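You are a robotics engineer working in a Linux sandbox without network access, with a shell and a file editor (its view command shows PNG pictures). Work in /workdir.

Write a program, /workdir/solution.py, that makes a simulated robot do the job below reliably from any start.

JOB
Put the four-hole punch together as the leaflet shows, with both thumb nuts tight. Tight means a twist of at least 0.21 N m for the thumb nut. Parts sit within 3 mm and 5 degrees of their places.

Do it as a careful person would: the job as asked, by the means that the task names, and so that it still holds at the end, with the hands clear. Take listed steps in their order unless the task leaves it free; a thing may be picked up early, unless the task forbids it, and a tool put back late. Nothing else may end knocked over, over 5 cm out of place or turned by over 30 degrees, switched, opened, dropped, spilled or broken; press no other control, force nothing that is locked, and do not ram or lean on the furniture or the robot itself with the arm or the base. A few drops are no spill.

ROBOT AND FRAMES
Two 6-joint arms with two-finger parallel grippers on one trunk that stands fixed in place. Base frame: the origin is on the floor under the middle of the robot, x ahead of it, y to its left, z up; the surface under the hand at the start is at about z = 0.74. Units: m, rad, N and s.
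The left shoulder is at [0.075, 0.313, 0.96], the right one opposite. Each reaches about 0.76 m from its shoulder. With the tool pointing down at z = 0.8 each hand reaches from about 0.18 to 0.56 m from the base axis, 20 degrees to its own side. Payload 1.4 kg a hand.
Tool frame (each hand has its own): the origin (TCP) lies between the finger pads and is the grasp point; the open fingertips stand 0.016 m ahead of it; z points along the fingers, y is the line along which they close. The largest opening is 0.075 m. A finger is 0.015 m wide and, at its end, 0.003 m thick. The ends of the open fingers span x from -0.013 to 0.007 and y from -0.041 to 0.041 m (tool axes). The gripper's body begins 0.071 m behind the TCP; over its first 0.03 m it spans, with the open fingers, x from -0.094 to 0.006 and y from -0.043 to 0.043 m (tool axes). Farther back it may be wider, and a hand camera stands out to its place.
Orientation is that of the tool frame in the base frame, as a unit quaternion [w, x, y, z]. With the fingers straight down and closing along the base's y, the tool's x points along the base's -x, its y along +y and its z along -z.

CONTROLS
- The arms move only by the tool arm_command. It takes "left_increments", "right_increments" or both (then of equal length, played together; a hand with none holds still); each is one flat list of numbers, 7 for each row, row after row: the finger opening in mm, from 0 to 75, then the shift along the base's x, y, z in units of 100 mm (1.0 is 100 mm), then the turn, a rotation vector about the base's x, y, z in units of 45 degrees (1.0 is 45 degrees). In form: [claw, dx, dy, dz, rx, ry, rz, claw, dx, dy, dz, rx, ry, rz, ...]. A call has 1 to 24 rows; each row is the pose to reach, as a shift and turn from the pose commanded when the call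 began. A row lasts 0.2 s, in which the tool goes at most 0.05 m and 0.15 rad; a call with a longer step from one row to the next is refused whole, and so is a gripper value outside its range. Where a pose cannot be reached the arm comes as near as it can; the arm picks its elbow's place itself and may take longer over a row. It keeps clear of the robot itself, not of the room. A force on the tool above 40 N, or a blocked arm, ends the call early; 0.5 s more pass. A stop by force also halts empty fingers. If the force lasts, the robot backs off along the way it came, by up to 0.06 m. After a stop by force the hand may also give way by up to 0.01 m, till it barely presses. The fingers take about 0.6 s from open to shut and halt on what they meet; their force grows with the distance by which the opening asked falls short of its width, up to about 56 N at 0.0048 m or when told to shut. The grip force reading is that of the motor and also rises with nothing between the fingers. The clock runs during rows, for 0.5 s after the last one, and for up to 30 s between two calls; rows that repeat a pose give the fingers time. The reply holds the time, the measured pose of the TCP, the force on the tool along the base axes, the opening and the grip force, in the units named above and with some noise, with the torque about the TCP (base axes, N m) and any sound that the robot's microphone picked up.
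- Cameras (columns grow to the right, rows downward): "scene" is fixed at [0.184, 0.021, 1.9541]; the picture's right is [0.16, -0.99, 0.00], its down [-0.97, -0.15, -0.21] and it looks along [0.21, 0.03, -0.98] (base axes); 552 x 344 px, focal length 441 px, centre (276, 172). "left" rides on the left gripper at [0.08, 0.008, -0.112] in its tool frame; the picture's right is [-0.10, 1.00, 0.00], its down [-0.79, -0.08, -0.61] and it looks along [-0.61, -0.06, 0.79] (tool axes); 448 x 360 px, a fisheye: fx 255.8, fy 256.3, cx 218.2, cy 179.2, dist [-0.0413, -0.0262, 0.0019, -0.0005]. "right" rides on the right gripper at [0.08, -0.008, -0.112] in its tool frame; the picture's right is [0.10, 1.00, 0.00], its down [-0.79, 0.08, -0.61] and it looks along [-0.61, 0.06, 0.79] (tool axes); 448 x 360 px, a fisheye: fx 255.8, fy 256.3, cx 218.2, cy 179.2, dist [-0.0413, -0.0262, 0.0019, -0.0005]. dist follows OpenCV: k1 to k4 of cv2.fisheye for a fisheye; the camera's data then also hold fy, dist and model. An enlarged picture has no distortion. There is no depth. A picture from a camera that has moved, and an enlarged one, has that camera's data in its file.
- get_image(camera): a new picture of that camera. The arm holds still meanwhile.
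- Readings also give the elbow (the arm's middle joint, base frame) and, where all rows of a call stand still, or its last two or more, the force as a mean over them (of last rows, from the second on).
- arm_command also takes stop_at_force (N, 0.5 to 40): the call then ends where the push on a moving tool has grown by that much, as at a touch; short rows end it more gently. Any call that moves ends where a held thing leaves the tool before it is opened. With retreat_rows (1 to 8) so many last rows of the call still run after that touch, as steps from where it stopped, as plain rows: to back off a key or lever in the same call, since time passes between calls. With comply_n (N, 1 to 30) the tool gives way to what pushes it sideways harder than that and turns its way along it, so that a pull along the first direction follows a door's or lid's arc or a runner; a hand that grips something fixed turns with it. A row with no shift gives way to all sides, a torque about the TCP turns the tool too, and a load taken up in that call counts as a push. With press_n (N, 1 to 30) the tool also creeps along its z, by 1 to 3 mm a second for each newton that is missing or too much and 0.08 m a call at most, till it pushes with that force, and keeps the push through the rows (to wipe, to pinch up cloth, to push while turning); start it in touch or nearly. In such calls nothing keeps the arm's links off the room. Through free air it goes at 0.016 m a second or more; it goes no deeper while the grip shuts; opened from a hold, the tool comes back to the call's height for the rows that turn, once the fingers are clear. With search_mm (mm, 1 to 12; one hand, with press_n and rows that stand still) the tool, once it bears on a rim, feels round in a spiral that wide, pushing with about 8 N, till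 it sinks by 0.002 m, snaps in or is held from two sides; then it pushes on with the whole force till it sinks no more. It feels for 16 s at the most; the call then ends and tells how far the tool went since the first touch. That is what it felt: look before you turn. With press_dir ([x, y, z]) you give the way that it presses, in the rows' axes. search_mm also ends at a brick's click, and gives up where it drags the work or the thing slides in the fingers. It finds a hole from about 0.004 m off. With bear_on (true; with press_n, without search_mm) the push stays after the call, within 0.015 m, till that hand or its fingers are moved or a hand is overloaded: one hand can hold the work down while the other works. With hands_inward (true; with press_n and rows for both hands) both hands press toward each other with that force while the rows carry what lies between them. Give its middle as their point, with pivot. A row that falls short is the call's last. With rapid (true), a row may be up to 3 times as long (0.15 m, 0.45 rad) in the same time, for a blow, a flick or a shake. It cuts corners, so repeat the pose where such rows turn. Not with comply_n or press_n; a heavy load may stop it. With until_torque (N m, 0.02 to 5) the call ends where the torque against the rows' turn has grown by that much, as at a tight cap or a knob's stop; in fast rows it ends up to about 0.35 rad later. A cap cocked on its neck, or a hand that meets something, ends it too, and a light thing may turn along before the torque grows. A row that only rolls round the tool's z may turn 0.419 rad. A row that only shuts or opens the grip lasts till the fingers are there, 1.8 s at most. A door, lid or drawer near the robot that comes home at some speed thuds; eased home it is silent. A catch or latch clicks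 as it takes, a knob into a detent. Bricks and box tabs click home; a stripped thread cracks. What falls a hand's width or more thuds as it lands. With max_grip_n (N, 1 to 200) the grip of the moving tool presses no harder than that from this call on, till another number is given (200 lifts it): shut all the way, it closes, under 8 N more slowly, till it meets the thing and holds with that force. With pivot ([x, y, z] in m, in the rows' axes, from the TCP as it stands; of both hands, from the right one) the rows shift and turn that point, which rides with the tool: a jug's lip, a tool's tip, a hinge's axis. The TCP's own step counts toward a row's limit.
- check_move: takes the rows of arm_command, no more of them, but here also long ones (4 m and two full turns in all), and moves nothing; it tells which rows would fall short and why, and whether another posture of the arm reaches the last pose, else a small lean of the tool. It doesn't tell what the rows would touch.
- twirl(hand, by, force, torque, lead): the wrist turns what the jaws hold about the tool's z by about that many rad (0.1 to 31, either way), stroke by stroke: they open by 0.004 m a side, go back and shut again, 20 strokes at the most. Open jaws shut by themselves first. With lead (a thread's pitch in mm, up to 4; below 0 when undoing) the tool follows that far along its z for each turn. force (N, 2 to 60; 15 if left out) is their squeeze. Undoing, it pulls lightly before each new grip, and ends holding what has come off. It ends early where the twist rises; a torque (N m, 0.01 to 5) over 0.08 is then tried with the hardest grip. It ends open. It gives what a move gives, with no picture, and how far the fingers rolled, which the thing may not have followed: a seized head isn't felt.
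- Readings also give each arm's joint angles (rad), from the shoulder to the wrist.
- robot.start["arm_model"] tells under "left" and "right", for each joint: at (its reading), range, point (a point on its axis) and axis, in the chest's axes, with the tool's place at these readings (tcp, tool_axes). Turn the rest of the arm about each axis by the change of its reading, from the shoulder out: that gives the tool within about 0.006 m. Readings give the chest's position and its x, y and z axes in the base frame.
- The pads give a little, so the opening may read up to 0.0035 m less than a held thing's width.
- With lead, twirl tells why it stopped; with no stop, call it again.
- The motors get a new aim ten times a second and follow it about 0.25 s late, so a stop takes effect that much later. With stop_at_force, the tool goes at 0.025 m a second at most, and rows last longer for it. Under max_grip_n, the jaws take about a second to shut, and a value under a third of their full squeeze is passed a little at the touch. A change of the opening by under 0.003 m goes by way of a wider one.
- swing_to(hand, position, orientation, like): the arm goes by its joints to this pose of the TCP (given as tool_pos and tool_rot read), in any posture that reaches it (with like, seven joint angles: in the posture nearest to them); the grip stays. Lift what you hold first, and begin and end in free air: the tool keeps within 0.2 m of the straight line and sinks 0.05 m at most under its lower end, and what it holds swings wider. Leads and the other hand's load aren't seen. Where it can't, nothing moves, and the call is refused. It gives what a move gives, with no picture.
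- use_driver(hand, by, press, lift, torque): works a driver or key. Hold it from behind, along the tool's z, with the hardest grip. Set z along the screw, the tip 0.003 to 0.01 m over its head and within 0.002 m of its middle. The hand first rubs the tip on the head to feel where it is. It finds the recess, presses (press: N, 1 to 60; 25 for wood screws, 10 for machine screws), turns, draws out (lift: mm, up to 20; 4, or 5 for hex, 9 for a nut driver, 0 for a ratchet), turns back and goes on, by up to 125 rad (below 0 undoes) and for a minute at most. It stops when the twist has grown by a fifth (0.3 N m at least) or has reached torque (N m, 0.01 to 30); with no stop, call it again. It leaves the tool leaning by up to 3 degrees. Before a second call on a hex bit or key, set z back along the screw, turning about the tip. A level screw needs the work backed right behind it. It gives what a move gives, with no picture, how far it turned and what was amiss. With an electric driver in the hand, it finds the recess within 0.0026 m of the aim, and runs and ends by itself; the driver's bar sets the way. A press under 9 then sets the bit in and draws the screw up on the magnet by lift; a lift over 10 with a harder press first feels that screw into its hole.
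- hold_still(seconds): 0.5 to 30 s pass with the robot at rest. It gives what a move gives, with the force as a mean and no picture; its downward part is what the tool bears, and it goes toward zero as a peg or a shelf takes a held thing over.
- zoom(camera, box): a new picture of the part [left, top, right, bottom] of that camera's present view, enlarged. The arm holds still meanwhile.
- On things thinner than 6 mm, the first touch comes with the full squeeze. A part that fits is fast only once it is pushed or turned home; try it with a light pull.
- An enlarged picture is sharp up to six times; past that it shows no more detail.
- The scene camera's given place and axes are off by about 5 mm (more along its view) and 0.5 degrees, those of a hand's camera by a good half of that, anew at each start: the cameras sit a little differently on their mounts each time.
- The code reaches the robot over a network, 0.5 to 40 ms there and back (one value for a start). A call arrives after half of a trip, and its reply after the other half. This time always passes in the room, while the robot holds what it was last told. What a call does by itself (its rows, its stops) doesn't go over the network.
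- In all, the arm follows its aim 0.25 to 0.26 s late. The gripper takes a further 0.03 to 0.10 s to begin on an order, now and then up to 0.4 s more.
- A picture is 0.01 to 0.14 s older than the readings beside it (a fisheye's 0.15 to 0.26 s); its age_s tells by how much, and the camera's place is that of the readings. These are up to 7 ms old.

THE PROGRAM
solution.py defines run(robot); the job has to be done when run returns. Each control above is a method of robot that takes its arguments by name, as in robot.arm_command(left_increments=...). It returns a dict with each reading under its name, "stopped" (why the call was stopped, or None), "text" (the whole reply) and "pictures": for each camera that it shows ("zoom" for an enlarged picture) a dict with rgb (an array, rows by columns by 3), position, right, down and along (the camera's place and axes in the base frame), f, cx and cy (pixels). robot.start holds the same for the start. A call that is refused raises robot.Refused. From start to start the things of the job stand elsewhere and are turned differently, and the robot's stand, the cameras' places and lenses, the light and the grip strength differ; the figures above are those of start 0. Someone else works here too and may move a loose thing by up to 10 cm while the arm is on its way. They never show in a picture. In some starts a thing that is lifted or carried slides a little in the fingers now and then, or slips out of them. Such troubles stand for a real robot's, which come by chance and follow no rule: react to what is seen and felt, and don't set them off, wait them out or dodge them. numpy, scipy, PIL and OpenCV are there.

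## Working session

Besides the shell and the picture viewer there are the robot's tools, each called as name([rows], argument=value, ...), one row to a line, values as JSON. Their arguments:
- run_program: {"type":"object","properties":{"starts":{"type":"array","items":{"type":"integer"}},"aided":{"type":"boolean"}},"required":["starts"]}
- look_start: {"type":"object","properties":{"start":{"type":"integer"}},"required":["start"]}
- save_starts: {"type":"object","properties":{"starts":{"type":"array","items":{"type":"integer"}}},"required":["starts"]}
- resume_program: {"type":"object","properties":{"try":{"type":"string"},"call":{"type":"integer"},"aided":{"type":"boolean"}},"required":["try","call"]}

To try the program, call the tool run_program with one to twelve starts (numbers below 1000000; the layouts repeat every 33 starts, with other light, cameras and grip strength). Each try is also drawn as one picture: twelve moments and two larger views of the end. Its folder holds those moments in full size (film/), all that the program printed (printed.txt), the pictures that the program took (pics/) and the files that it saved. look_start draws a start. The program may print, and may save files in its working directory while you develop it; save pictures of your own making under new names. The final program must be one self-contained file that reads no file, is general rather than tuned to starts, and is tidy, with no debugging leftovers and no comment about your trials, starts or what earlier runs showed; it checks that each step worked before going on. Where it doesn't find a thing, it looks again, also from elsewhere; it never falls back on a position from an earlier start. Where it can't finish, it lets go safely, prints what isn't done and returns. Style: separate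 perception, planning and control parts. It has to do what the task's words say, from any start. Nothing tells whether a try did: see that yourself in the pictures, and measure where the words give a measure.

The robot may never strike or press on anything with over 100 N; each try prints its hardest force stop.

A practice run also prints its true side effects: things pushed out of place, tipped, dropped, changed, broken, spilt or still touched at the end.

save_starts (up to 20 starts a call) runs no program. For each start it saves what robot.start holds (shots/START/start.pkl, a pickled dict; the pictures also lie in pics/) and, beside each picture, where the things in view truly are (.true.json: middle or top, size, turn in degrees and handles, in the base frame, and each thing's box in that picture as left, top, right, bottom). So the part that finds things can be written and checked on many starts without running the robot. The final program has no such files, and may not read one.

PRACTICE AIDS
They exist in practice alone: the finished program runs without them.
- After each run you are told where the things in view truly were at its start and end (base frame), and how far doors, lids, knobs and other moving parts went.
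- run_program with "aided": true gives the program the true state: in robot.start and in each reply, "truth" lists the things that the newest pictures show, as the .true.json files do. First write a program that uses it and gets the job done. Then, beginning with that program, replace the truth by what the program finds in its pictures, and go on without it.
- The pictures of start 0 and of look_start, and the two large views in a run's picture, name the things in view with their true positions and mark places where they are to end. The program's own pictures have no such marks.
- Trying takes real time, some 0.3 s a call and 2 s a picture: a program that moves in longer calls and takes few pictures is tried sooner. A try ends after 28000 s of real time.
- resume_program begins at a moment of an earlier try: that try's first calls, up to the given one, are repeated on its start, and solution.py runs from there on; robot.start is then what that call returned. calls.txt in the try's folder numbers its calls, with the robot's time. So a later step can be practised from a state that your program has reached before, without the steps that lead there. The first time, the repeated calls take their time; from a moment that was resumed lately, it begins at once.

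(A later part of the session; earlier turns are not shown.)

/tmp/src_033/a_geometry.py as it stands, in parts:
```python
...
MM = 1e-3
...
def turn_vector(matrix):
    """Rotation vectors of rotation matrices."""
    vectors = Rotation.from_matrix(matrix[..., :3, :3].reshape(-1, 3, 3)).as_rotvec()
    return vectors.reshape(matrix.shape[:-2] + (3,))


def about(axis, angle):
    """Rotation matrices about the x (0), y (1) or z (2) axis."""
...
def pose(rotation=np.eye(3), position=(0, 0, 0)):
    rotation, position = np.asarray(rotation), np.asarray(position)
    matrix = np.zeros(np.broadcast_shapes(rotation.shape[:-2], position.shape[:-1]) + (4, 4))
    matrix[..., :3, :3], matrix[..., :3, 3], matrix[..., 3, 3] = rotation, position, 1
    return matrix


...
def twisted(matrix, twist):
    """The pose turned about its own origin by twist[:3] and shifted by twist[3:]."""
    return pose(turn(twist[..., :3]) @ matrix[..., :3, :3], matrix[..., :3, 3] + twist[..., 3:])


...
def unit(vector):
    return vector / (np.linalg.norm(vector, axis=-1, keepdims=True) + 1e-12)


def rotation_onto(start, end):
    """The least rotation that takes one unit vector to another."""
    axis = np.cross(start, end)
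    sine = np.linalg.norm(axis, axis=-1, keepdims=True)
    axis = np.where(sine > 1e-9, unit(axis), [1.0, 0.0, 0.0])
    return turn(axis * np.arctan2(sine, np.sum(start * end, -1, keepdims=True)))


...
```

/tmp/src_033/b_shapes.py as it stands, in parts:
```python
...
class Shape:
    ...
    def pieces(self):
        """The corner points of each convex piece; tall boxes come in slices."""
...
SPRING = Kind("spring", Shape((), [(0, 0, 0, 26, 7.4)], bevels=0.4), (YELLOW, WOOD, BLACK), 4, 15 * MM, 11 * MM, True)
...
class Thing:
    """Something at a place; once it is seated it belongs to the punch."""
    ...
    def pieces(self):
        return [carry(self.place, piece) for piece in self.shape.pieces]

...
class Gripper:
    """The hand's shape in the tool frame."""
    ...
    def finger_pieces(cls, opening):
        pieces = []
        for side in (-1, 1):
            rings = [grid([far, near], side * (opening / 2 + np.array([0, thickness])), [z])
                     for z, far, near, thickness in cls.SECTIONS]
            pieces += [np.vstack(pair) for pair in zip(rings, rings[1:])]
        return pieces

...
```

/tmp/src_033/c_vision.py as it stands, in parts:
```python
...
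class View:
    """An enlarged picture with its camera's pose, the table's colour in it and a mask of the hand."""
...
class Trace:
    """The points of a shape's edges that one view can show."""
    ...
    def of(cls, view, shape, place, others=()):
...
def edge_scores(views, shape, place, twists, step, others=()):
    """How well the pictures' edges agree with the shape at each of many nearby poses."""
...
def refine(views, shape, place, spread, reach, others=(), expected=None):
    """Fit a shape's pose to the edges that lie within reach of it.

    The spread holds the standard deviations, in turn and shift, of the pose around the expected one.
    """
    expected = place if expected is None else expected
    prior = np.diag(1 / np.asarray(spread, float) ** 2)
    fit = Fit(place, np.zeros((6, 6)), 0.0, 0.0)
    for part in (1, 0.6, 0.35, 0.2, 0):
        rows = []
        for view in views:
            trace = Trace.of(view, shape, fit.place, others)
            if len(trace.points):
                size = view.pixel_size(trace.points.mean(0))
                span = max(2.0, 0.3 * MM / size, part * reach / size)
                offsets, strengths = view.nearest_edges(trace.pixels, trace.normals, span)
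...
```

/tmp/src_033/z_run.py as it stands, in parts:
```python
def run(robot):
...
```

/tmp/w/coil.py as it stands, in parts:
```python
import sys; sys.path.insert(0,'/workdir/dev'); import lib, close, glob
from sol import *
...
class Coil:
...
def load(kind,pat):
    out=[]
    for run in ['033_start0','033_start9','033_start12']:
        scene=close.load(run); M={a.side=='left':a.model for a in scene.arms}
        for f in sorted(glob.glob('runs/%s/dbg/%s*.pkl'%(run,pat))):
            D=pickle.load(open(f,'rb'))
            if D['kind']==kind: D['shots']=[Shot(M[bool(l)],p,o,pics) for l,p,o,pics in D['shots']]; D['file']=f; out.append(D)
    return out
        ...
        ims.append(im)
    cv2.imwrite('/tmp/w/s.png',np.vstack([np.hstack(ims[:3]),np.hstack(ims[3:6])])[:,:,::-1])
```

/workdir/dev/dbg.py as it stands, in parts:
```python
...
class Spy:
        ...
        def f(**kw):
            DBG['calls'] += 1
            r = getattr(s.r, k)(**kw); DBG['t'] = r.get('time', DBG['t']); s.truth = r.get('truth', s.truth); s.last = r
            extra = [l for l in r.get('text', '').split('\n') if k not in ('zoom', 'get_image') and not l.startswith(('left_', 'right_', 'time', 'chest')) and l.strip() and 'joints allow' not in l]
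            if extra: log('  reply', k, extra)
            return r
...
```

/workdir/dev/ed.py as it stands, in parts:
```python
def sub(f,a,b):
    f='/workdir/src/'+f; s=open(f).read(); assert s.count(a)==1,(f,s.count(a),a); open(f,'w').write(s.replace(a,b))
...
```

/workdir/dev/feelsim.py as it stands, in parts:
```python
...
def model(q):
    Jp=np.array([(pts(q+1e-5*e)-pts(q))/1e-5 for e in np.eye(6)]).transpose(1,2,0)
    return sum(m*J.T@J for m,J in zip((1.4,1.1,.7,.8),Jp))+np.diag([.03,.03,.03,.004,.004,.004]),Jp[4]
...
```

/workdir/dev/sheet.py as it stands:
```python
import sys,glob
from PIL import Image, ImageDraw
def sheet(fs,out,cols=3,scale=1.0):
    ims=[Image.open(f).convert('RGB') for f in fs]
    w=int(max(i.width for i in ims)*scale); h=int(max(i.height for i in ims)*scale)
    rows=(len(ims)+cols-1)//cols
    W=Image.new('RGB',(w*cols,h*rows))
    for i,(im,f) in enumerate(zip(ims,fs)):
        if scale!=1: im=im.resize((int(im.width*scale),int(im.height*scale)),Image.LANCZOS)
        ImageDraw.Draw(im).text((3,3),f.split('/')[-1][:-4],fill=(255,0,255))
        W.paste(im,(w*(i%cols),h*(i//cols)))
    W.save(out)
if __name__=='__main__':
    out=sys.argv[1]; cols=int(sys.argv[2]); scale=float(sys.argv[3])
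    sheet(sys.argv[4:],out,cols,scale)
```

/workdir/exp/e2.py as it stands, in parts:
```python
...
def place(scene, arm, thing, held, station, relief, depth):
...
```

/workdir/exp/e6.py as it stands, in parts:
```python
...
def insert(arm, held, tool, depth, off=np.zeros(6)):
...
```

```bash
cd /workdir; cat > /tmp/w/e1.py <<'EOF'
import sys; sys.path.insert(0,'/workdir/dev')
from ed import *
sub('src/c_vision.py','''    The spread holds the standard deviations, in turn and shift, of the pose around the expected one.
    """
    expected = place if expected is None else expected
    prior = np.diag(1 / np.asarray(spread, float) ** 2)
''','''    The spread holds the standard deviations, in turn and shift, of the pose around the expected one,
    or else is the inverse of their covariance.
    """
    expected = place if expected is None else expected
    prior = spread if np.ndim(spread) == 2 else np.diag(1 / np.square(spread))
''')
EOF
cat dev/ed.py; python3 /tmp/w/e1.py
cat > /tmp/w/t1.py <<'EOF'
import sys; sys.path.insert(0,'/tmp/w')
from coil import *
C=Coil(6.65,.68,[0,1,6,7],[.7,2.45,23.55,25.3])
L=load('spring','held'); print(len(L))
last=None; ims=[]
for D in L:
    n=int(D['file'][-8:-4]); run=D['file'].split('/')[1]
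    import os
    first=os.path.exists('runs/%s/dbg/pre%04d.pkl'%(run,n-1))
    if first: prior_place=D['place']
    shot=D['shots'][0]
    hand = Gripper.finger_pieces(shot.opening + 2 * MM) + Gripper.BODY.pieces[:1]
    V=[View(p, shot.model.mount, hand=hand) for p in shot.pictures]
    held=Thing(SPRING,prior_place); ray=unit(held.bulk-V[0].eye); g=np.r_[np.cross(held.bulk-prior_place[:3,3],ray),ray]
    def P(t): return np.diag(1/np.square([0.01,t,0.02,0.003,0.001,0.003]))+np.outer(g,g)/(0.2*MM)**2
    across=np.cross([0,1,0],ray); 
    tw=np.array([np.r_[0,0,0,across*a+[0,b,0]] for a in np.arange(-4,5)*MM for b in (-MM,0,MM)])
    sc=edge_scores(V,SPRING.shape,prior_place,tw,MM); st=twisted(prior_place,tw[sc.argmax()])
    cyl=refine(V,SPRING.shape,st,P(0.03),2*MM,expected=prior_place)
    fits=[]
    for a in np.arange(8)*np.pi/4:
        S=pose(about(2,a))
        fits.append(refine(V,C,cyl.place@S,P(0.03),1.2*MM,expected=prior_place@S)); fits[-1].place=fits[-1].place; fits[-1].S=S
    b=max(fits,key=lambda f:f.share)
    def d(place):
        t=Thing(SPRING,place); return np.r_[(t.bulk-held.bulk)*1e3, np.degrees(turn_vector(rotation_onto(held.place[:3,2],place[:3,2]))[1])]
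    print(run[4:],n,'F' if first else ' ', 'axis',np.round(held.place[:3,2],2)*10,'cyl %.2f'%cyl.share,d(cyl.place),'coil %.2f'%b.share,d(b.place))
    if first:
        v=V[0]; im=v.rgb.copy()
        for u in Trace.of(v,C,b.place).pixels: cv2.circle(im,(int(u[0]),int(u[1])),1,(255,0,255),-1)
        for u in Trace.of(v,SPRING.shape,cyl.place).pixels: cv2.circle(im,(int(u[0]),int(u[1])),1,(0,255,0),-1)
        cv2.putText(im,'%s %d'%(run[9:],n),(3,14),0,.5,(255,0,0),1); ims.append(cv2.resize(im,(400,400)))
ims=ims[:12]; ims+= [0*ims[0]]*(-len(ims)%4)
cv2.imwrite('/tmp/w/s.png',np.vstack([np.hstack(ims[i:i+4]) for i in range(0,len(ims),4)])[:,:,::-1])
EOF
OMP_NUM_THREADS=1 python3 /tmp/w/t1.py
```

```text
def sub(f,a,b):
    f='/workdir/src/'+f; s=open(f).read(); assert s.count(a)==1,(f,s.count(a),a); open(f,'w').write(s.replace(a,b))
def between(f,a,b,new):
    f='/workdir/src/'+f; s=open(f).read(); i=s.index(a); j=s.index(b,i) if b else len(s); open(f,'w').write(s[:i]+new+s[j:])
84
start0 90 F axis [ -0.2   0.  -10. ] cyl 0.82 [-0.5 -0.5  2.3  0.9] coil 0.92 [ 2.7  0.1 -2.2 -0.2]
start0 91   axis [ -0.2   0.  -10. ] cyl 0.78 [-4.9 -1.9  8.1 -0.1] coil 0.85 [-5.5 -1.7  8.2  1.9]
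start0 93   axis [ -0.2   0.  -10. ] cyl 0.82 [-7.3 -2.1 11.9  1.3] coil 0.85 [-5.3 -1.4  9.5  1.7]
start0 94   axis [ -0.2   0.  -10. ] cyl 0.78 [-0.4 -0.4  2.2  0.7] coil 0.95 [ 2.3 -0.  -1.7 -0.3]
start0 99 F axis [  0.   0. -10.] cyl 0.85 [-3.9 -1.2  4.5 -4.7] coil 0.85 [-1.1 -0.7  0.5 -6.7]
start0 100   axis [  0.   0. -10.] cyl 0.88 [-1.2 -0.3  1.7 -2.1] coil 0.93 [ 2.2  0.1 -3.2 -0.9]
start0 102   axis [  0.   0. -10.] cyl 0.87 [-1.7 -0.3  2.6 -2. ] coil 0.94 [ 2.  -0.  -2.8 -0.6]
start0 103   axis [  0.   0. -10.] cyl 0.89 [-4.1 -0.8  4.7 -5.6] coil 0.84 [-2.1 -0.5  2.1 -7.1]
start0 106 F axis [ -0.  -0. -10.] cyl 0.98 [ 2.4 -0.1 -1.4 -4.8] coil 0.92 [ 5.3  0.1 -5.4 -3.6]
start0 107   axis [ -0.  -0. -10.] cyl 0.85 [-5.  -0.9 11.  -1.5] coil 0.86 [-6.  -1.1 14.1 -0.6]
start0 117 F axis [ -0.   0. -10.] cyl 0.80 [-7.5 -1.  10.6 -0.4] coil 0.77 [-7.7 -1.5 11.5  1. ]
start0 118   axis [ -0.   0. -10.] cyl 0.80 [-0.2 -0.8  2.4 -3.1] coil 0.86 [ 2.2 -0.1 -2.2 -4.5]
start0 128 F axis [ 1.3 -0.  -9.9] cyl 1.00 [ 3.7  0.3 -7.2 -9.2] coil 0.94 [ 3.1  0.2 -6.5 -8.7]
start0 129   axis [ 1.3 -0.  -9.9] cyl 1.00 [ 4.1  0.3 -7.4 -7.9] coil 0.90 [ 4.7  0.6 -8.2 -7. ]
start0 137 F axis [  0.   0. -10.] cyl 0.76 [-1.1 -0.1 -1.1 -4.3] coil 0.91 [ 2.2 -0.  -6.2 -1.3]
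start0 138   axis [  0.   0. -10.] cyl 0.86 [-2.9 -0.6  0.9 -4.8] coil 0.90 [-1.3 -0.3 -1.7 -7.9]
start0 144 F axis [-5.   0.  -8.7] cyl 0.74 [-1.  -1.4 10.6  4.5] coil 0.76 [-1.7 -1.9 10.6  7.1]
start0 145   axis [-5.   0.  -8.7] cyl 0.87 [ 4.7 -0.3 -0.2 -1.9] coil 0.96 [ 6.7 -0.3 -2.1 -0.8]
start0 147   axis [-5.   0.  -8.7] cyl 0.88 [ 5.4 -0.1 -2.3 -4.9] coil 0.83 [10.2  0.6 -9.1 -5.7]
start0 149   axis [-5.   0.  -8.7] cyl 0.81 [ 0.3 -0.9  9.   6.5] coil 0.73 [ 0.8 -1.5  7.1  8.8]
start0 150   axis [-5.   0.  -8.7] cyl 0.72 [-4.9 -1.6 16.3  3. ] coil 0.67 [-2.6 -1.3 11.6  2.3]
start0 157 F axis [-7.9 -0.   6.1] cyl 0.97 [ 1.6 -0.  -2.9 -0.2] coil 0.98 [ 1.2 -0.1 -2.1 -2.3]
start0 158   axis [-7.9 -0.   6.1] cyl 0.88 [-5.3 -1.3  6.4 -1.9] coil 0.93 [-3.  -1.2  4.  -2.2]
start0 168 F axis [ 8.7 -0.  -5. ] cyl 0.91 [ 3.1  0.3 -4.3  2.7] coil 0.93 [ 4.8  0.7 -6.9  1. ]
start0 169   axis [ 8.7 -0.  -5. ] cyl 0.91 [-7.4 -1.3  9.9 -2.5] coil 0.90 [-7.1 -1.   9.2 -5.2]
start9 104 F axis [  0.   -0.1 -10. ] cyl 0.92 [-1.7 -0.4  2.3  0.5] coil 0.94 [ 1.7  0.1 -2.9  0.5]
start9 105   axis [  0.   -0.1 -10. ] cyl 0.80 [-4.  -0.3  5.1 -0.1] coil 0.87 [-4.7 -0.7  7.   1.8]
start9 111 F axis [-2.6 -0.  -9.7] cyl 0.91 [-0.3  0.1  1.3 -2. ] coil 0.93 [ 1.5  0.1 -1.8  0.1]
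start9 112   axis [-2.6 -0.  -9.7] cyl 0.89 [-1.5 -0.1  2.9  1.2] coil 0.95 [ 1.4  0.  -1.6  0.1]
start9 114   axis [-2.6 -0.  -9.7] cyl 0.82 [-4.3 -0.2  6.3 -0.5] coil 0.93 [ 1.4  0.  -1.7  0.1]
start9 120 F axis [-3.8  0.1 -9.3] cyl 0.78 [-7.4  0.7 10.1 -0.3] coil 0.75 [-6.6  0.9 10.5  1.2]
start9 121   axis [-3.8  0.1 -9.3] cyl 0.74 [-5.6  0.8  7.6  0.8] coil 0.80 [-3.1  0.6  5.   4.5]
start9 132 F axis [-5.  -0.  -8.6] cyl 0.81 [-4.  -0.3  6.2 -4.1] coil 0.65 [-2.1 -0.4  2.2 -5.3]
start9 133   axis [-5.  -0.  -8.6] cyl 0.89 [-4.6 -0.4  6.9  2.2] coil 0.87 [ 1.5 -0.1 -1.2 -0.6]
start9 135   axis [-5.  -0.  -8.6] cyl 0.88 [-4.7 -0.8  7.3 -4.4] coil 0.66 [-6.  -0.9  9.9 -2.1]
start9 137   axis [-5.  -0.  -8.6] cyl 0.81 [-6.2 -0.2  8.9  4.4] coil 0.68 [-8.1 -0.5 12.2  5.1]
start9 139   axis [-5.  -0.  -8.6] cyl 0.85 [-6.  -0.1  8.8 -2.1] coil 0.67 [-5.7 -0.2  8.5 -1.2]
start9 141   axis [-5.  -0.  -8.6] cyl 0.83 [-4.5 -0.3  7.  -0.9] coil 0.72 [-3.1 -0.3  6.1  1.8]
start9 143   axis [-5.  -0.  -8.6] cyl 0.87 [-4.4 -0.2  6.6 -1. ] coil 0.83 [ 0.8 -0.  -0.6 -0.7]
start9 144   axis [-5.  -0.  -8.6] cyl 0.76 [-4.5 -0.6  6.5  4.1] coil 0.82 [-2.  -0.7  3.9  6. ]
start9 150 F axis [  0.  -0. -10.] cyl 0.95 [-5.   0.6  3.5 -5. ] coil 0.85 [-6.1  0.8  5.5 -3. ]
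start9 151   axis [  0.  -0. -10.] cyl 0.96 [-4.8  0.3  3.8 -1.6] coil 0.86 [-2.8 -0.1  0.5 -0.3]
start9 153   axis [  0.  -0. -10.] cyl 0.96 [-4.8  0.3  3.9 -1.7] coil 0.88 [-4.2  0.3  2.7 -0.4]
start9 154   axis [  0.  -0. -10.] cyl 0.95 [-6.4  0.7  5.4 -3.3] coil 0.84 [-4.3  0.4  1.3 -2.2]
start9 163 F axis [-7.9  0.   6.1] cyl 0.97 [-1.4  0.4  0.7  1.6] coil 0.95 [-1.9  0.6  1.6 -0.3]
start9 164   axis [-7.9  0.   6.1] cyl 0.92 [-3.7  0.3  3.1 -1. ] coil 0.90 [ 0.2 -0.2 -2.2 -1.2]
start12 130 F axis [ -0.   0. -10.] cyl 0.96 [-1.  -0.  -1.2 -4.3] coil 0.85 [-2.8 -0.3  1.8 -4.8]
start12 131   axis [ -0.   0. -10.] cyl 0.90 [-3.  -0.2  1.8 -1.3] coil 0.95 [-0.2  0.  -2.7  1. ]
start12 144 F axis [ -0.  -0. -10.] cyl 0.90 [ 0.6 -0.2 -0.6 -3.1] coil 0.92 [ 3.7  0.2 -5.5 -2.5]
start12 145   axis [ -0.  -0. -10.] cyl 0.87 [ 1.2 -0.  -1.8 -4.1] coil 0.91 [ 3.2 -0.1 -5.4 -3.9]
start12 151 F axis [ -0.  -0. -10.] cyl 0.85 [-2.4 -0.3  3.7  2.3] coil 0.97 [ 1.1 -0.  -1.5 -0. ]
start12 152   axis [ -0.  -0. -10.] cyl 0.93 [ 0.   0.2 -0.2 -4.9] coil 0.90 [ 1.7  0.2 -2.5 -3.4]
start12 154   axis [ -0.  -0. -10.] cyl 0.92 [ 0.3  0.4 -0.5 -4.5] coil 0.91 [ 1.6  0.4 -2.6 -3.4]
start12 165 F axis [ -0.  -0. -10.] cyl 0.78 [-4.7 -0.6  4.8 -0.6] coil 0.94 [-3.2 -0.4  2.6 -1.5]
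start12 166   axis [ -0.  -0. -10.] cyl 0.76 [ 1.8 -0.6  4.6 -0.5] coil 0.72 [ 0.9 -0.7  5.6 -1. ]
start12 176 F axis [-5.   0.  -8.6] cyl 0.85 [-1.8 -0.3  2.1 -0.3] coil 0.97 [ 0.9 -0.1 -2.2 -1.1]
start12 177   axis [-5.   0.  -8.6] cyl 0.81 [-1.3 -0.1  1.2 -0.7] coil 0.95 [ 1.  -0.1 -2.6 -1. ]
start12 195 F axis [7.9 0.  6.1] cyl 0.67 [-8.5  0.9 16.1  2.9] coil 0.82 [-5.8 -0.1 11.2  1.9]
start12 196   axis [7.9 0.  6.1] cyl 0.69 [-1.8  0.4  4.8  2. ] coil 0.98 [ 0.1 -0.2  1.2  1.6]
start12 199   axis [7.9 0.  6.1] cyl 0.70 [-1.8  0.4  4.8  1.9] coil 0.98 [ 0.1 -0.2  1.2  1.6]
start12 200   axis [7.9 0.  6.1] cyl 0.73 [-4.2  0.3  9.9  2.8] coil 0.97 [-0.2 -0.1  1.7  1.3]
start12 204 F axis [-7.9  0.   6.1] cyl 0.70 [  5.4  -0.1 -10.   -0.2] coil 0.58 [  7.   -0.4 -12.7  -2.2]
start12 205   axis [-7.9  0.   6.1] cyl 0.72 [ 4.2 -0.8 -7.1 -0.3] coil 0.64 [ 3.3 -0.7 -6.7 -2. ]
start12 207   axis [-7.9  0.   6.1] cyl 0.61 [-3.1  0.2  6.3  0.7] coil 0.59 [ 1.1 -0.2  0.3  0.9]
start12 209   axis [-7.9  0.   6.1] cyl 0.68 [ 6.  -0.7 -8.4  5.2] coil 0.57 [ 11.   -0.6 -15.7   4.4]
start12 211   axis [-7.9  0.   6.1] cyl 0.63 [ 1.1  0.3 -3.6  1. ] coil 0.61 [ 1.6  0.7 -4.4 -0.6]
start12 213   axis [-7.9  0.   6.1] cyl 0.62 [ 0.6  0.1 -7.9  3.9] coil 0.56 [  2.9  -0.3 -11.7   1.8]
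start12 215   axis [-7.9  0.   6.1] cyl 0.60 [ 3.   0.5 -7.6 -1.5] coil 0.62 [ 2.6 -0.3 -7.1 -2. ]
start12 216   axis [-7.9  0.   6.1] cyl 0.59 [ 5.2  0.7 -8.6  3. ] coil 0.64 [  8.6   0.3 -13.8   1.2]
start12 220 F axis [ -0.  -0. -10.] cyl 0.92 [-5.9  0.7  7.1 -2.2] coil 0.90 [-3.5  0.4  3.7 -2.6]
start12 221   axis [ -0.  -0. -10.] cyl 0.93 [-2.   0.4  2.3 -2.5] coil 0.93 [ 2.2 -0.2 -4.2 -2.6]
start12 232 F axis [ 7.9 -0.  -6.1] cyl 0.91 [-8.4  0.6 12.7 -4.3] coil 0.90 [-7.4  0.7 11.8 -4.9]
start12 233   axis [ 7.9 -0.  -6.1] cyl 0.93 [-4.1  0.4  6.7  0.8] coil 0.87 [-1.7  0.5  3.4  1.7]
start12 235   axis [ 7.9 -0.  -6.1] cyl 0.97 [-5.3  0.1  7.6 -2.9] coil 0.88 [-4.7  0.1  6.6 -2.9]
start12 236   axis [ 7.9 -0.  -6.1] cyl 0.96 [ 3.8 -0.2 -3.5  2.2] coil 0.90 [ 4.5 -0.1 -4.3  0.3]
start12 243 F axis [ 7.9 -0.  -6.1] cyl 0.76 [-8.4 -1.1 11.1 -1.9] coil 0.93 [-2.7 -0.5  3.   0.6]
start12 244   axis [ 7.9 -0.  -6.1] cyl 0.91 [-4.2 -1.   4.3 -0.5] coil 0.90 [-0.9 -0.7 -0.7  1.1]
start12 246   axis [ 7.9 -0.  -6.1] cyl 0.90 [-4.4 -1.   4.7 -0.4] coil 0.90 [-6.  -0.9  7.1 -2.6]
start12 256 F axis [-8.6  0.   5.1] cyl 0.88 [-1.3  0.4  0.6  2.5] coil 0.91 [-2.   0.2  1.1 -0.4]
start12 257   axis [-8.6  0.   5.1] cyl 0.99 [-2.6  0.1  2.6 -0.6] coil 0.94 [-0.9 -0.1 -0.4 -2.2]
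start12 259   axis [-8.6  0.   5.1] cyl 1.00 [-2.2 -0.   2.  -0.3] coil 0.98 [-0.7 -0.1 -0.7 -2.4]
start12 260   axis [-8.6  0.   5.1] cyl 0.96 [-3.   0.   3.2 -0.9] coil 0.95 [-1.  -0.2 -0.5 -0.9]
start12 268 F axis [8. 0. 6.] cyl 0.62 [-5.5 -1.  12.1 12.3] coil 0.80 [-1.9 -0.8  6.  10.8]
start12 269   axis [8. 0. 6.] cyl 0.69 [  3.6   0.4 -11.2   1.2] coil 0.79 [  3.5   0.7 -10.7   1.5]Traceback (most recent call last):
  File "/tmp/w/e1.py", line 3, in <module>
    sub('src/c_vision.py','''    The spread holds the standard deviations, in turn and shift, of the pose around the expected one.
    ~~~^^^^^^^^^^^^^^^^^^^^^^^^^^^^^^^^^^^^^^^^^^^^^^^^^^^^^^^^^^^^^^^^^^^^^^^^^^^^^^^^^^^^^^^^^^^^^^^^^^^^^^^^^^^^^^^^^^^^^^^^^^^
        """
        ^^^
    ...<6 lines>...
        prior = spread if np.ndim(spread) == 2 else np.diag(1 / np.square(spread))
        ^^^^^^^^^^^^^^^^^^^^^^^^^^^^^^^^^^^^^^^^^^^^^^^^^^^^^^^^^^^^^^^^^^^^^^^^^^
    ''')
    ^^^^
  File "/workdir/dev/ed.py", line 2, in sub
    f='/workdir/src/'+f; s=open(f).read(); assert s.count(a)==1,(f,s.count(a),a); open(f,'w').write(s.replace(a,b))
                           ~~~~^^^
FileNotFoundError: [Errno 2] No such file or directory: '/workdir/src/src/c_vision.py'
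```

```bash
cd /workdir; sed -i "s#'src/c_vision.py'#'c_vision.py'#" /tmp/w/e1.py; python3 /tmp/w/e1.py && OMP_NUM_THREADS=1 python3 /tmp/w/t1.py | cut -c1-130
```

```text
84
start0 90 F axis [ -0.2   0.  -10. ] cyl 0.82 [ 0.7 -0.2  0.5  0.2] coil 0.92 [ 0.7 -0.2  0.4  0.3]
start0 91   axis [ -0.2   0.  -10. ] cyl 0.79 [ 0.8 -0.4  0.5 -0.5] coil 0.97 [ 0.8 -0.3  0.4  0.1]
start0 93   axis [ -0.2   0.  -10. ] cyl 0.75 [ 0.7 -0.3  0.5  0.3] coil 0.99 [ 0.5 -0.3  0.2  0.5]
start0 94   axis [ -0.2   0.  -10. ] cyl 0.79 [ 0.8 -0.2  0.6 -1.1] coil 0.94 [ 0.8 -0.3  0.4  0.6]
start0 99 F axis [  0.   0. -10.] cyl 0.90 [-0.1  0.3 -0.  -4.5] coil 0.83 [-0.2  0.2 -0.  -5.4]
start0 100   axis [  0.   0. -10.] cyl 0.87 [-0.1 -0.2 -0.  -3. ] coil 0.86 [-0.  -0.5 -0.  -4.6]
start0 102   axis [  0.   0. -10.] cyl 0.82 [-0.1 -0.3 -0.  -3.2] coil 0.88 [ 0.4 -0.3  0.1 -1.1]
start0 103   axis [  0.   0. -10.] cyl 0.89 [-0.1  0.2  0.  -4.6] coil 0.82 [-0.3  0.1 -0.1 -5. ]
start0 106 F axis [ -0.  -0. -10.] cyl 0.78 [ 0.9 -0.   0.6 -4. ] coil 0.88 [ 0.6 -0.1  0.5 -5.2]
start0 107   axis [ -0.  -0. -10.] cyl 0.83 [ 1.   0.2  0.7 -4.1] coil 0.88 [ 1.  -0.2  0.8 -5.3]
start0 117 F axis [ -0.   0. -10.] cyl 0.85 [-0.6 -0.2 -0.4 -3.5] coil 0.89 [-0.6 -0.5 -0.4 -2.7]
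start0 118   axis [ -0.   0. -10.] cyl 0.85 [ 1.1 -0.4  0.7 -3.2] coil 0.82 [ 1.  -0.2  0.6 -3.6]
start0 128 F axis [ 1.3 -0.  -9.9] cyl 0.98 [-0.8 -0.  -0.5 -5.3] coil 0.89 [-0.9  0.  -0.5 -6.1]
start0 129   axis [ 1.3 -0.  -9.9] cyl 0.92 [-0.6 -0.2 -0.4 -4.2] coil 0.91 [-0.8 -0.1 -0.5 -2.8]
start0 137 F axis [  0.   0. -10.] cyl 0.82 [-1.2 -0.  -0.7 -3.1] coil 0.90 [-1.5 -0.4 -0.9 -4.1]
start0 138   axis [  0.   0. -10.] cyl 0.74 [-1.4 -0.  -0.9 -4.2] coil 0.89 [-1.4 -0.2 -0.9 -4.9]
start0 144 F axis [-5.   0.  -8.7] cyl 0.69 [ 3.3 -0.8  2.  -1. ] coil 0.75 [ 3.1 -0.8  1.8  0. ]
start0 145   axis [-5.   0.  -8.7] cyl 0.75 [ 3.5 -0.8  2.1  0.6] coil 0.78 [ 3.5 -0.7  2.   2. ]
start0 147   axis [-5.   0.  -8.7] cyl 0.71 [ 3.3 -0.6  2.  -0.5] coil 0.77 [ 3.2 -0.5  2.   0.8]
start0 149   axis [-5.   0.  -8.7] cyl 0.62 [ 3.6 -0.6  2.2 -0.3] coil 0.82 [ 4.1 -0.5  2.4  0.6]
start0 150   axis [-5.   0.  -8.7] cyl 0.71 [ 3.5 -0.6  2.2  0.7] coil 0.79 [ 3.7 -0.6  2.2 -0.4]
start0 157 F axis [-7.9 -0.   6.1] cyl 0.91 [-0.2 -0.2 -0.2 -1.4] coil 0.97 [-0.1 -0.3 -0.2 -2.6]
start0 158   axis [-7.9 -0.   6.1] cyl 0.91 [-0.6 -0.3 -0.4  0.5] coil 0.92 [-0.5 -0.3 -0.4 -0.9]
start0 168 F axis [ 8.7 -0.  -5. ] cyl 0.93 [ 0.2 -0.1  0.1 -0.2] coil 0.91 [ 0.1  0.1  0.  -2.2]
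start0 169   axis [ 8.7 -0.  -5. ] cyl 0.98 [ 0.1 -0.3  0.1 -0.6] coil 0.92 [ 0.2 -0.2  0.1 -1. ]
start9 104 F axis [  0.   -0.1 -10. ] cyl 0.82 [-0.1 -0.2 -0.   0.3] coil 0.91 [ 0.2 -0.2 -0.   0.6]
start9 105   axis [  0.   -0.1 -10. ] cyl 0.95 [-0.3 -0.  -0.1 -3.5] coil 0.88 [-0.2  0.2 -0.2 -0.8]
start9 111 F axis [-2.6 -0.  -9.7] cyl 0.96 [ 0.3  0.   0.3 -2.4] coil 0.96 [ 0.2 -0.1 -0.1  0.2]
start9 112   axis [-2.6 -0.  -9.7] cyl 0.78 [ 0.2 -0.   0.1 -0.3] coil 0.93 [ 0.2 -0.2 -0.1  0.3]
start9 114   axis [-2.6 -0.  -9.7] cyl 0.61 [-0.1 -0.2 -0.1 -1.4] coil 0.93 [ 0.2 -0.1 -0.1  0.3]
start9 120 F axis [-3.8  0.1 -9.3] cyl 0.55 [-0.3  0.2 -0.2 -2.4] coil 0.93 [-0.4 -0.  -0.4 -0.7]
start9 121   axis [-3.8  0.1 -9.3] cyl 0.50 [-0.8 -0.  -0.5 -1.9] coil 0.88 [-0.5  0.  -0.4 -0.6]
start9 132 F axis [-5.  -0.  -8.6] cyl 0.62 [ 0.6 -0.4  0.4 -0.9] coil 0.84 [ 0.3 -0.3  0.1  0.1]
start9 133   axis [-5.  -0.  -8.6] cyl 0.64 [-0.3 -0.3 -0.2 -3.9] coil 0.91 [-0.1 -0.3 -0.2  0.4]
start9 135   axis [-5.  -0.  -8.6] cyl 0.72 [ 0.7 -0.   0.5 -2. ] coil 0.89 [ 0.4 -0.3  0.1 -0.2]
start9 137   axis [-5.  -0.  -8.6] cyl 0.67 [ 0.4 -0.3  0.3 -0.8] coil 0.90 [ 0.4 -0.2  0.1 -0.2]
start9 139   axis [-5.  -0.  -8.6] cyl 0.66 [ 0.7 -0.2  0.4 -1.6] coil 0.85 [ 0.4 -0.3  0.1 -0.4]
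start9 141   axis [-5.  -0.  -8.6] cyl 0.80 [ 0.7 -0.2  0.4 -1.8] coil 0.87 [ 0.7 -0.2  0.3 -0.3]
start9 143   axis [-5.  -0.  -8.6] cyl 0.69 [ 0.7 -0.2  0.4 -1.6] coil 0.86 [ 0.3 -0.3  0.1 -0.5]
start9 144   axis [-5.  -0.  -8.6] cyl 0.69 [-0.7 -0.  -0.5 -0.5] coil 0.88 [-0.1 -0.2 -0.1  0.4]
start9 150 F axis [  0.  -0. -10.] cyl 0.90 [-1.4 -0.2 -0.8 -4.7] coil 0.91 [-1.2 -0.  -0.8  0.7]
start9 151   axis [  0.  -0. -10.] cyl 0.88 [-1.  -0.2 -0.6 -1.3] coil 0.89 [-1.  -0.2 -0.6  1.7]
start9 153   axis [  0.  -0. -10.] cyl 0.92 [-1.5  0.2 -1.  -3.6] coil 0.81 [-1.5  0.1 -1.  -1.6]
start9 154   axis [  0.  -0. -10.] cyl 0.82 [-1.2 -0.2 -0.7 -2.1] coil 0.93 [-1.2 -0.1 -0.8  1.1]
start9 163 F axis [-7.9  0.   6.1] cyl 0.90 [-0.6 -0.  -0.4  1.7] coil 0.94 [-0.8  0.2 -0.6 -0.9]
start9 164   axis [-7.9  0.   6.1] cyl 0.86 [-1.1 -0.2 -0.7 -0.5] coil 0.92 [-0.9 -0.1 -0.6 -1.1]
start12 130 F axis [ -0.   0. -10.] cyl 0.92 [-1.2 -0.  -0.8 -3.8] coil 0.86 [-1.2 -0.1 -0.8 -1.8]
start12 131   axis [ -0.   0. -10.] cyl 0.96 [-1.2  0.  -0.7 -2.9] coil 0.84 [-1.  -0.2 -0.7 -1.6]
start12 144 F axis [ -0.  -0. -10.] cyl 0.85 [ 0.2 -0.3  0.1 -2.5] coil 0.87 [ 0.4 -0.4  0.2 -1.4]
start12 145   axis [ -0.  -0. -10.] cyl 0.91 [ 0.   0.1  0.  -3.7] coil 0.86 [-0.2  0.2 -0.1 -3.9]
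start12 151 F axis [ -0.  -0. -10.] cyl 0.83 [-0.1 -0.1 -0.1  0.4] coil 0.94 [ 0.3 -0.1 -0.   0.2]
start12 152   axis [ -0.  -0. -10.] cyl 0.89 [ 0.1  0.3  0.1 -4. ] coil 0.93 [ 0.3 -0.1  0.1 -0.1]
start12 154   axis [ -0.  -0. -10.] cyl 0.90 [ 0.1  0.4  0.1 -3.7] coil 0.94 [ 0.2 -0.1  0.1 -0. ]
start12 165 F axis [ -0.  -0. -10.] cyl 0.73 [-1.3 -0.6 -0.9 -2.4] coil 0.89 [-1.2 -0.4 -0.8 -1.8]
start12 166   axis [ -0.  -0. -10.] cyl 0.76 [ 3.4 -0.4  2.1 -1. ] coil 0.69 [ 3.2 -0.5  1.9 -1.3]
start12 176 F axis [-5.   0.  -8.6] cyl 0.78 [-0.4 -0.2 -0.2 -1.6] coil 0.96 [-0.3 -0.3 -0.5 -0.8]
start12 177   axis [-5.   0.  -8.6] cyl 0.78 [-0.5 -0.1 -0.3 -1.5] coil 0.93 [-0.4 -0.2 -0.5 -0.8]
start12 195 F axis [7.9 0.  6.1] cyl 0.58 [ 0.4 -0.2  0.3 -0.2] coil 0.98 [ 0.4 -0.1  0.3  1.5]
start12 196   axis [7.9 0.  6.1] cyl 0.44 [ 0.3 -0.1  0.2 -0.5] coil 0.98 [ 0.8 -0.2  0.5  1.4]
start12 199   axis [7.9 0.  6.1] cyl 0.44 [ 0.4 -0.1  0.2 -0.4] coil 0.99 [ 0.8 -0.2  0.5  1.4]
start12 200   axis [7.9 0.  6.1] cyl 0.44 [ 1.9 -0.2  1.1  2.3] coil 0.91 [ 1.3 -0.2  0.8  1. ]
start12 204 F axis [-7.9  0.   6.1] cyl 0.59 [-0.8 -0.7 -0.5 -1.3] coil 0.52 [-0.8 -0.3 -0.6 -1.7]
start12 205   axis [-7.9  0.   6.1] cyl 0.68 [-0.5  0.  -0.4 -2. ] coil 0.62 [-0.5  0.  -0.3 -3.7]
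start12 207   axis [-7.9  0.   6.1] cyl 0.60 [0.7 0.  0.5 1.7] coil 0.61 [ 0.9 -0.3  0.6  1.4]
start12 209   axis [-7.9  0.   6.1] cyl 0.54 [-0.1  0.  -0.1  1.6] coil 0.55 [-0.2 -0.3 -0.2  2.7]
start12 211   axis [-7.9  0.   6.1] cyl 0.64 [-0.8 -0.  -0.6 -0.7] coil 0.59 [-0.9  0.  -0.6 -1.9]
start12 213   axis [-7.9  0.   6.1] cyl 0.63 [-3.4  0.2 -2.3  1.2] coil 0.61 [-3.7 -0.  -2.5  0.8]
start12 215   axis [-7.9  0.   6.1] cyl 0.58 [-1.1  1.  -0.8  1.1] coil 0.57 [-1.2  0.7 -0.9 -1.2]
start12 216   axis [-7.9  0.   6.1] cyl 0.65 [-0.7  0.7 -0.5  1.3] coil 0.49 [-0.7  0.7 -0.5 -1.1]
start12 220 F axis [ -0.  -0. -10.] cyl 0.91 [-0.3  0.1 -0.2 -2.8] coil 0.91 [ 0.   0.1 -0.1 -0.6]
start12 221   axis [ -0.  -0. -10.] cyl 0.95 [-0.2  0.  -0.1 -1.8] coil 0.94 [ 0.   0.1 -0.1 -0.4]
start12 232 F axis [ 7.9 -0.  -6.1] cyl 0.98 [ 1.1 -0.2  0.7  0.4] coil 0.93 [ 1.1 -0.2  0.7 -0.2]
start12 233   axis [ 7.9 -0.  -6.1] cyl 0.97 [-0.3 -0.1 -0.2  0.8] coil 0.85 [-0.1  0.3 -0.1 -0.4]
start12 235   axis [ 7.9 -0.  -6.1] cyl 0.97 [-0.3 -0.2 -0.2  1.1] coil 0.83 [-0.3 -0.4 -0.2  0.3]
start12 236   axis [ 7.9 -0.  -6.1] cyl 0.97 [ 1.1 -0.1  0.7  0.4] coil 0.90 [ 1.   0.2  0.6 -0.2]
start12 243 F axis [ 7.9 -0.  -6.1] cyl 0.87 [-0.8 -0.3 -0.5  1. ] coil 0.93 [-1.1 -0.2 -0.7 -2.1]
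start12 244   axis [ 7.9 -0.  -6.1] cyl 0.92 [-0.9 -0.5 -0.6  0.2] coil 0.93 [-0.8 -0.4 -0.5 -0.1]
start12 246   axis [ 7.9 -0.  -6.1] cyl 0.81 [-1.1 -0.3 -0.7 -0.7] coil 0.95 [-0.9 -0.3 -0.6  0. ]
start12 256 F axis [-8.6  0.   5.1] cyl 0.88 [-0.6  0.3 -0.4  2.8] coil 0.91 [-0.7  0.5 -0.5  2.6]
start12 257   axis [-8.6  0.   5.1] cyl 0.94 [-0.7  0.  -0.4  1.3] coil 0.92 [-0.5 -0.1 -0.4 -0.6]
start12 259   axis [-8.6  0.   5.1] cyl 0.93 [-0.7 -0.  -0.4  1.3] coil 0.92 [-0.7 -0.2 -0.5 -0.8]
start12 260   axis [-8.6  0.   5.1] cyl 0.87 [-0.6 -0.1 -0.4  1.1] coil 0.93 [-0.5 -0.1 -0.4 -0.7]
start12 268 F axis [8. 0. 6.] cyl 0.45 [ 0.4 -0.4  0.2 -0.5] coil 0.87 [ 0.5 -0.1  0.3  3.1]
start12 269   axis [8. 0. 6.] cyl 0.57 [-3.3 -0.3 -1.9  0.6] coil 0.84 [-3.3  0.4 -1.9  3.3]
```

```bash
cd /workdir; d=runs/033_start12/dbg; python3 dev/sheet.py /tmp/w/s.png 4 0.8 $d/0194_pre.jpg $d/0195_held.jpg $d/0203_pre.jpg $d/0204_held.jpg $d/0205_held.jpg runs/033_start0/dbg/0143_pre.jpg runs/033_start0/dbg/0144_held.jpg runs/033_start0/dbg/0145_held.jpg; grep -n -A8 "PICK spring" runs/033_start12/log.txt | grep -E "PICK|delta|closed|held" | cut -c1-200 | sed -n 20,40p
```

```text
621: 1786  162 1241 PICK spring left [433.8 395.3 758.2] tilt 0 cost 3.0 pitch 0 elbow 1.44 final
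624- 1792  163 1245  delta [-0.8 -1.  -0.   0.9 -1.7 -2.4] truth [435. 391. 759.] tilt 0 yaw -144.0 err [-0.3  2.6 -3.2]
625- 1800  163 1248  closed 0.0147 51.3 miss [ 1.9 -1.2  1.5  1.1  0.1  1.2]
626- 1801  163 1250  held [-0.7  0.  12.8] [ 12.8 -60.9   2.9  -3.2  -0.5   1.4] 0.86 truth [434. 390. 787.] tilt 0 yaw -145.0 err [ 1.9  0.6 -4.9]
627- 1806  163 1252  held [-3.1 -0.3 14.2] [  6.8 -80.9   3.7  -1.1   0.    1.7] 0.85 truth [473.  40. 837.] tilt 4 yaw 135.0 err [-2.5 -1.9 -5.9]
658: 1908  176 1366 PICK spring left [645.9 319.1 752.3] tilt 0 cost 4.1 pitch 30 elbow 0.76 final
662- 1914  177 1370  delta [ 4.5  1.4 -0.   0.2  0.1 -1.7] truth [646. 317. 753.] tilt 0 yaw 81.0 err [ 0.2  2.1 -2.4]
663- 1922  177 1373  closed 0.0144 51.3 miss [-1.6  4.1 -1.  -0.1 -0.1  2.6]
664- 1924  177 1375  held [ 2.3 -0.  12.8] [-0.2 78.2 -0.1 -3.8 -0.6  7.6] 0.78 truth [644. 316. 778.] tilt 1 yaw 80.0 err [ 9.   2.2 -6.1]
665- 1927  177 1377  held [-2.4 -0.6 21. ] [-0.9 39.3  2.7 -0.7  0.   1.8] 0.76 truth [462.  46. 829.] tilt 4 yaw 48.0 err [10.  -6.6 -5.1]
708: 2032  195 1491 PICK spring left [394.9   3.  747. ] tilt 94 cost 1.7 pitch 5 elbow 1.20 rake
712- 2042  197 1496  delta [-524.4  156.1 2743.6    4.4   24.1   -1. ] truth [397.   1. 747.] tilt 90 yaw 6.0 err [0.8 0.5 0.1]
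714: 2047  202 1499 PICK spring left [397.8   1.5 747.1] tilt 89 cost 2.3 pitch 0 elbow 0.77 rake
717- 2057  202 1503  delta [-1.1  1.5 99.3 -3.2  2.4  0.6] truth [397.   1. 747.] tilt 90 yaw 6.0 err [-1.1  2.7  0.8]
719: 2077  203 1511 PICK spring right [388.9  43.1 747.8] tilt 89 cost 11.6 pitch 37 elbow 1.73 final
745: 2185  224 1621 PICK spring left [373.2  91.4 746.3] tilt 91 cost 60.3 pitch 0 elbow 1.34 rake
748- 2191  225 1625  delta [-41.2 -17.   13.6   1.4  -2.5   1.3] truth [375.  88. 747.] tilt 90 yaw -156.0 err [-0.5  0.8  0.1]
750: 2210  225 1632 PICK spring right [335.1  81.9 747.1] tilt 94 cost 11.1 pitch 34 elbow 1.35 final
754- 2218  227 1637  delta [ -216.7  -278.4 -2442.1    -3.1    12.8    -1.4] truth [353.  67. 747.] tilt 90 yaw -118.0 err [-4.3  9.7 -0.8]
756: 2237  233 1642 PICK spring left [348.7  76.7 746.2] tilt 91 cost 60.3 pitch 0 elbow 1.44 rake
759- 2244  233 1646  delta [ 46.8  88.5 -13.9   3.7  -8.5   4. ] truth [353.  67. 747.] tilt 90 yaw -118.0 err [-0.8  1.1  1.9]
```

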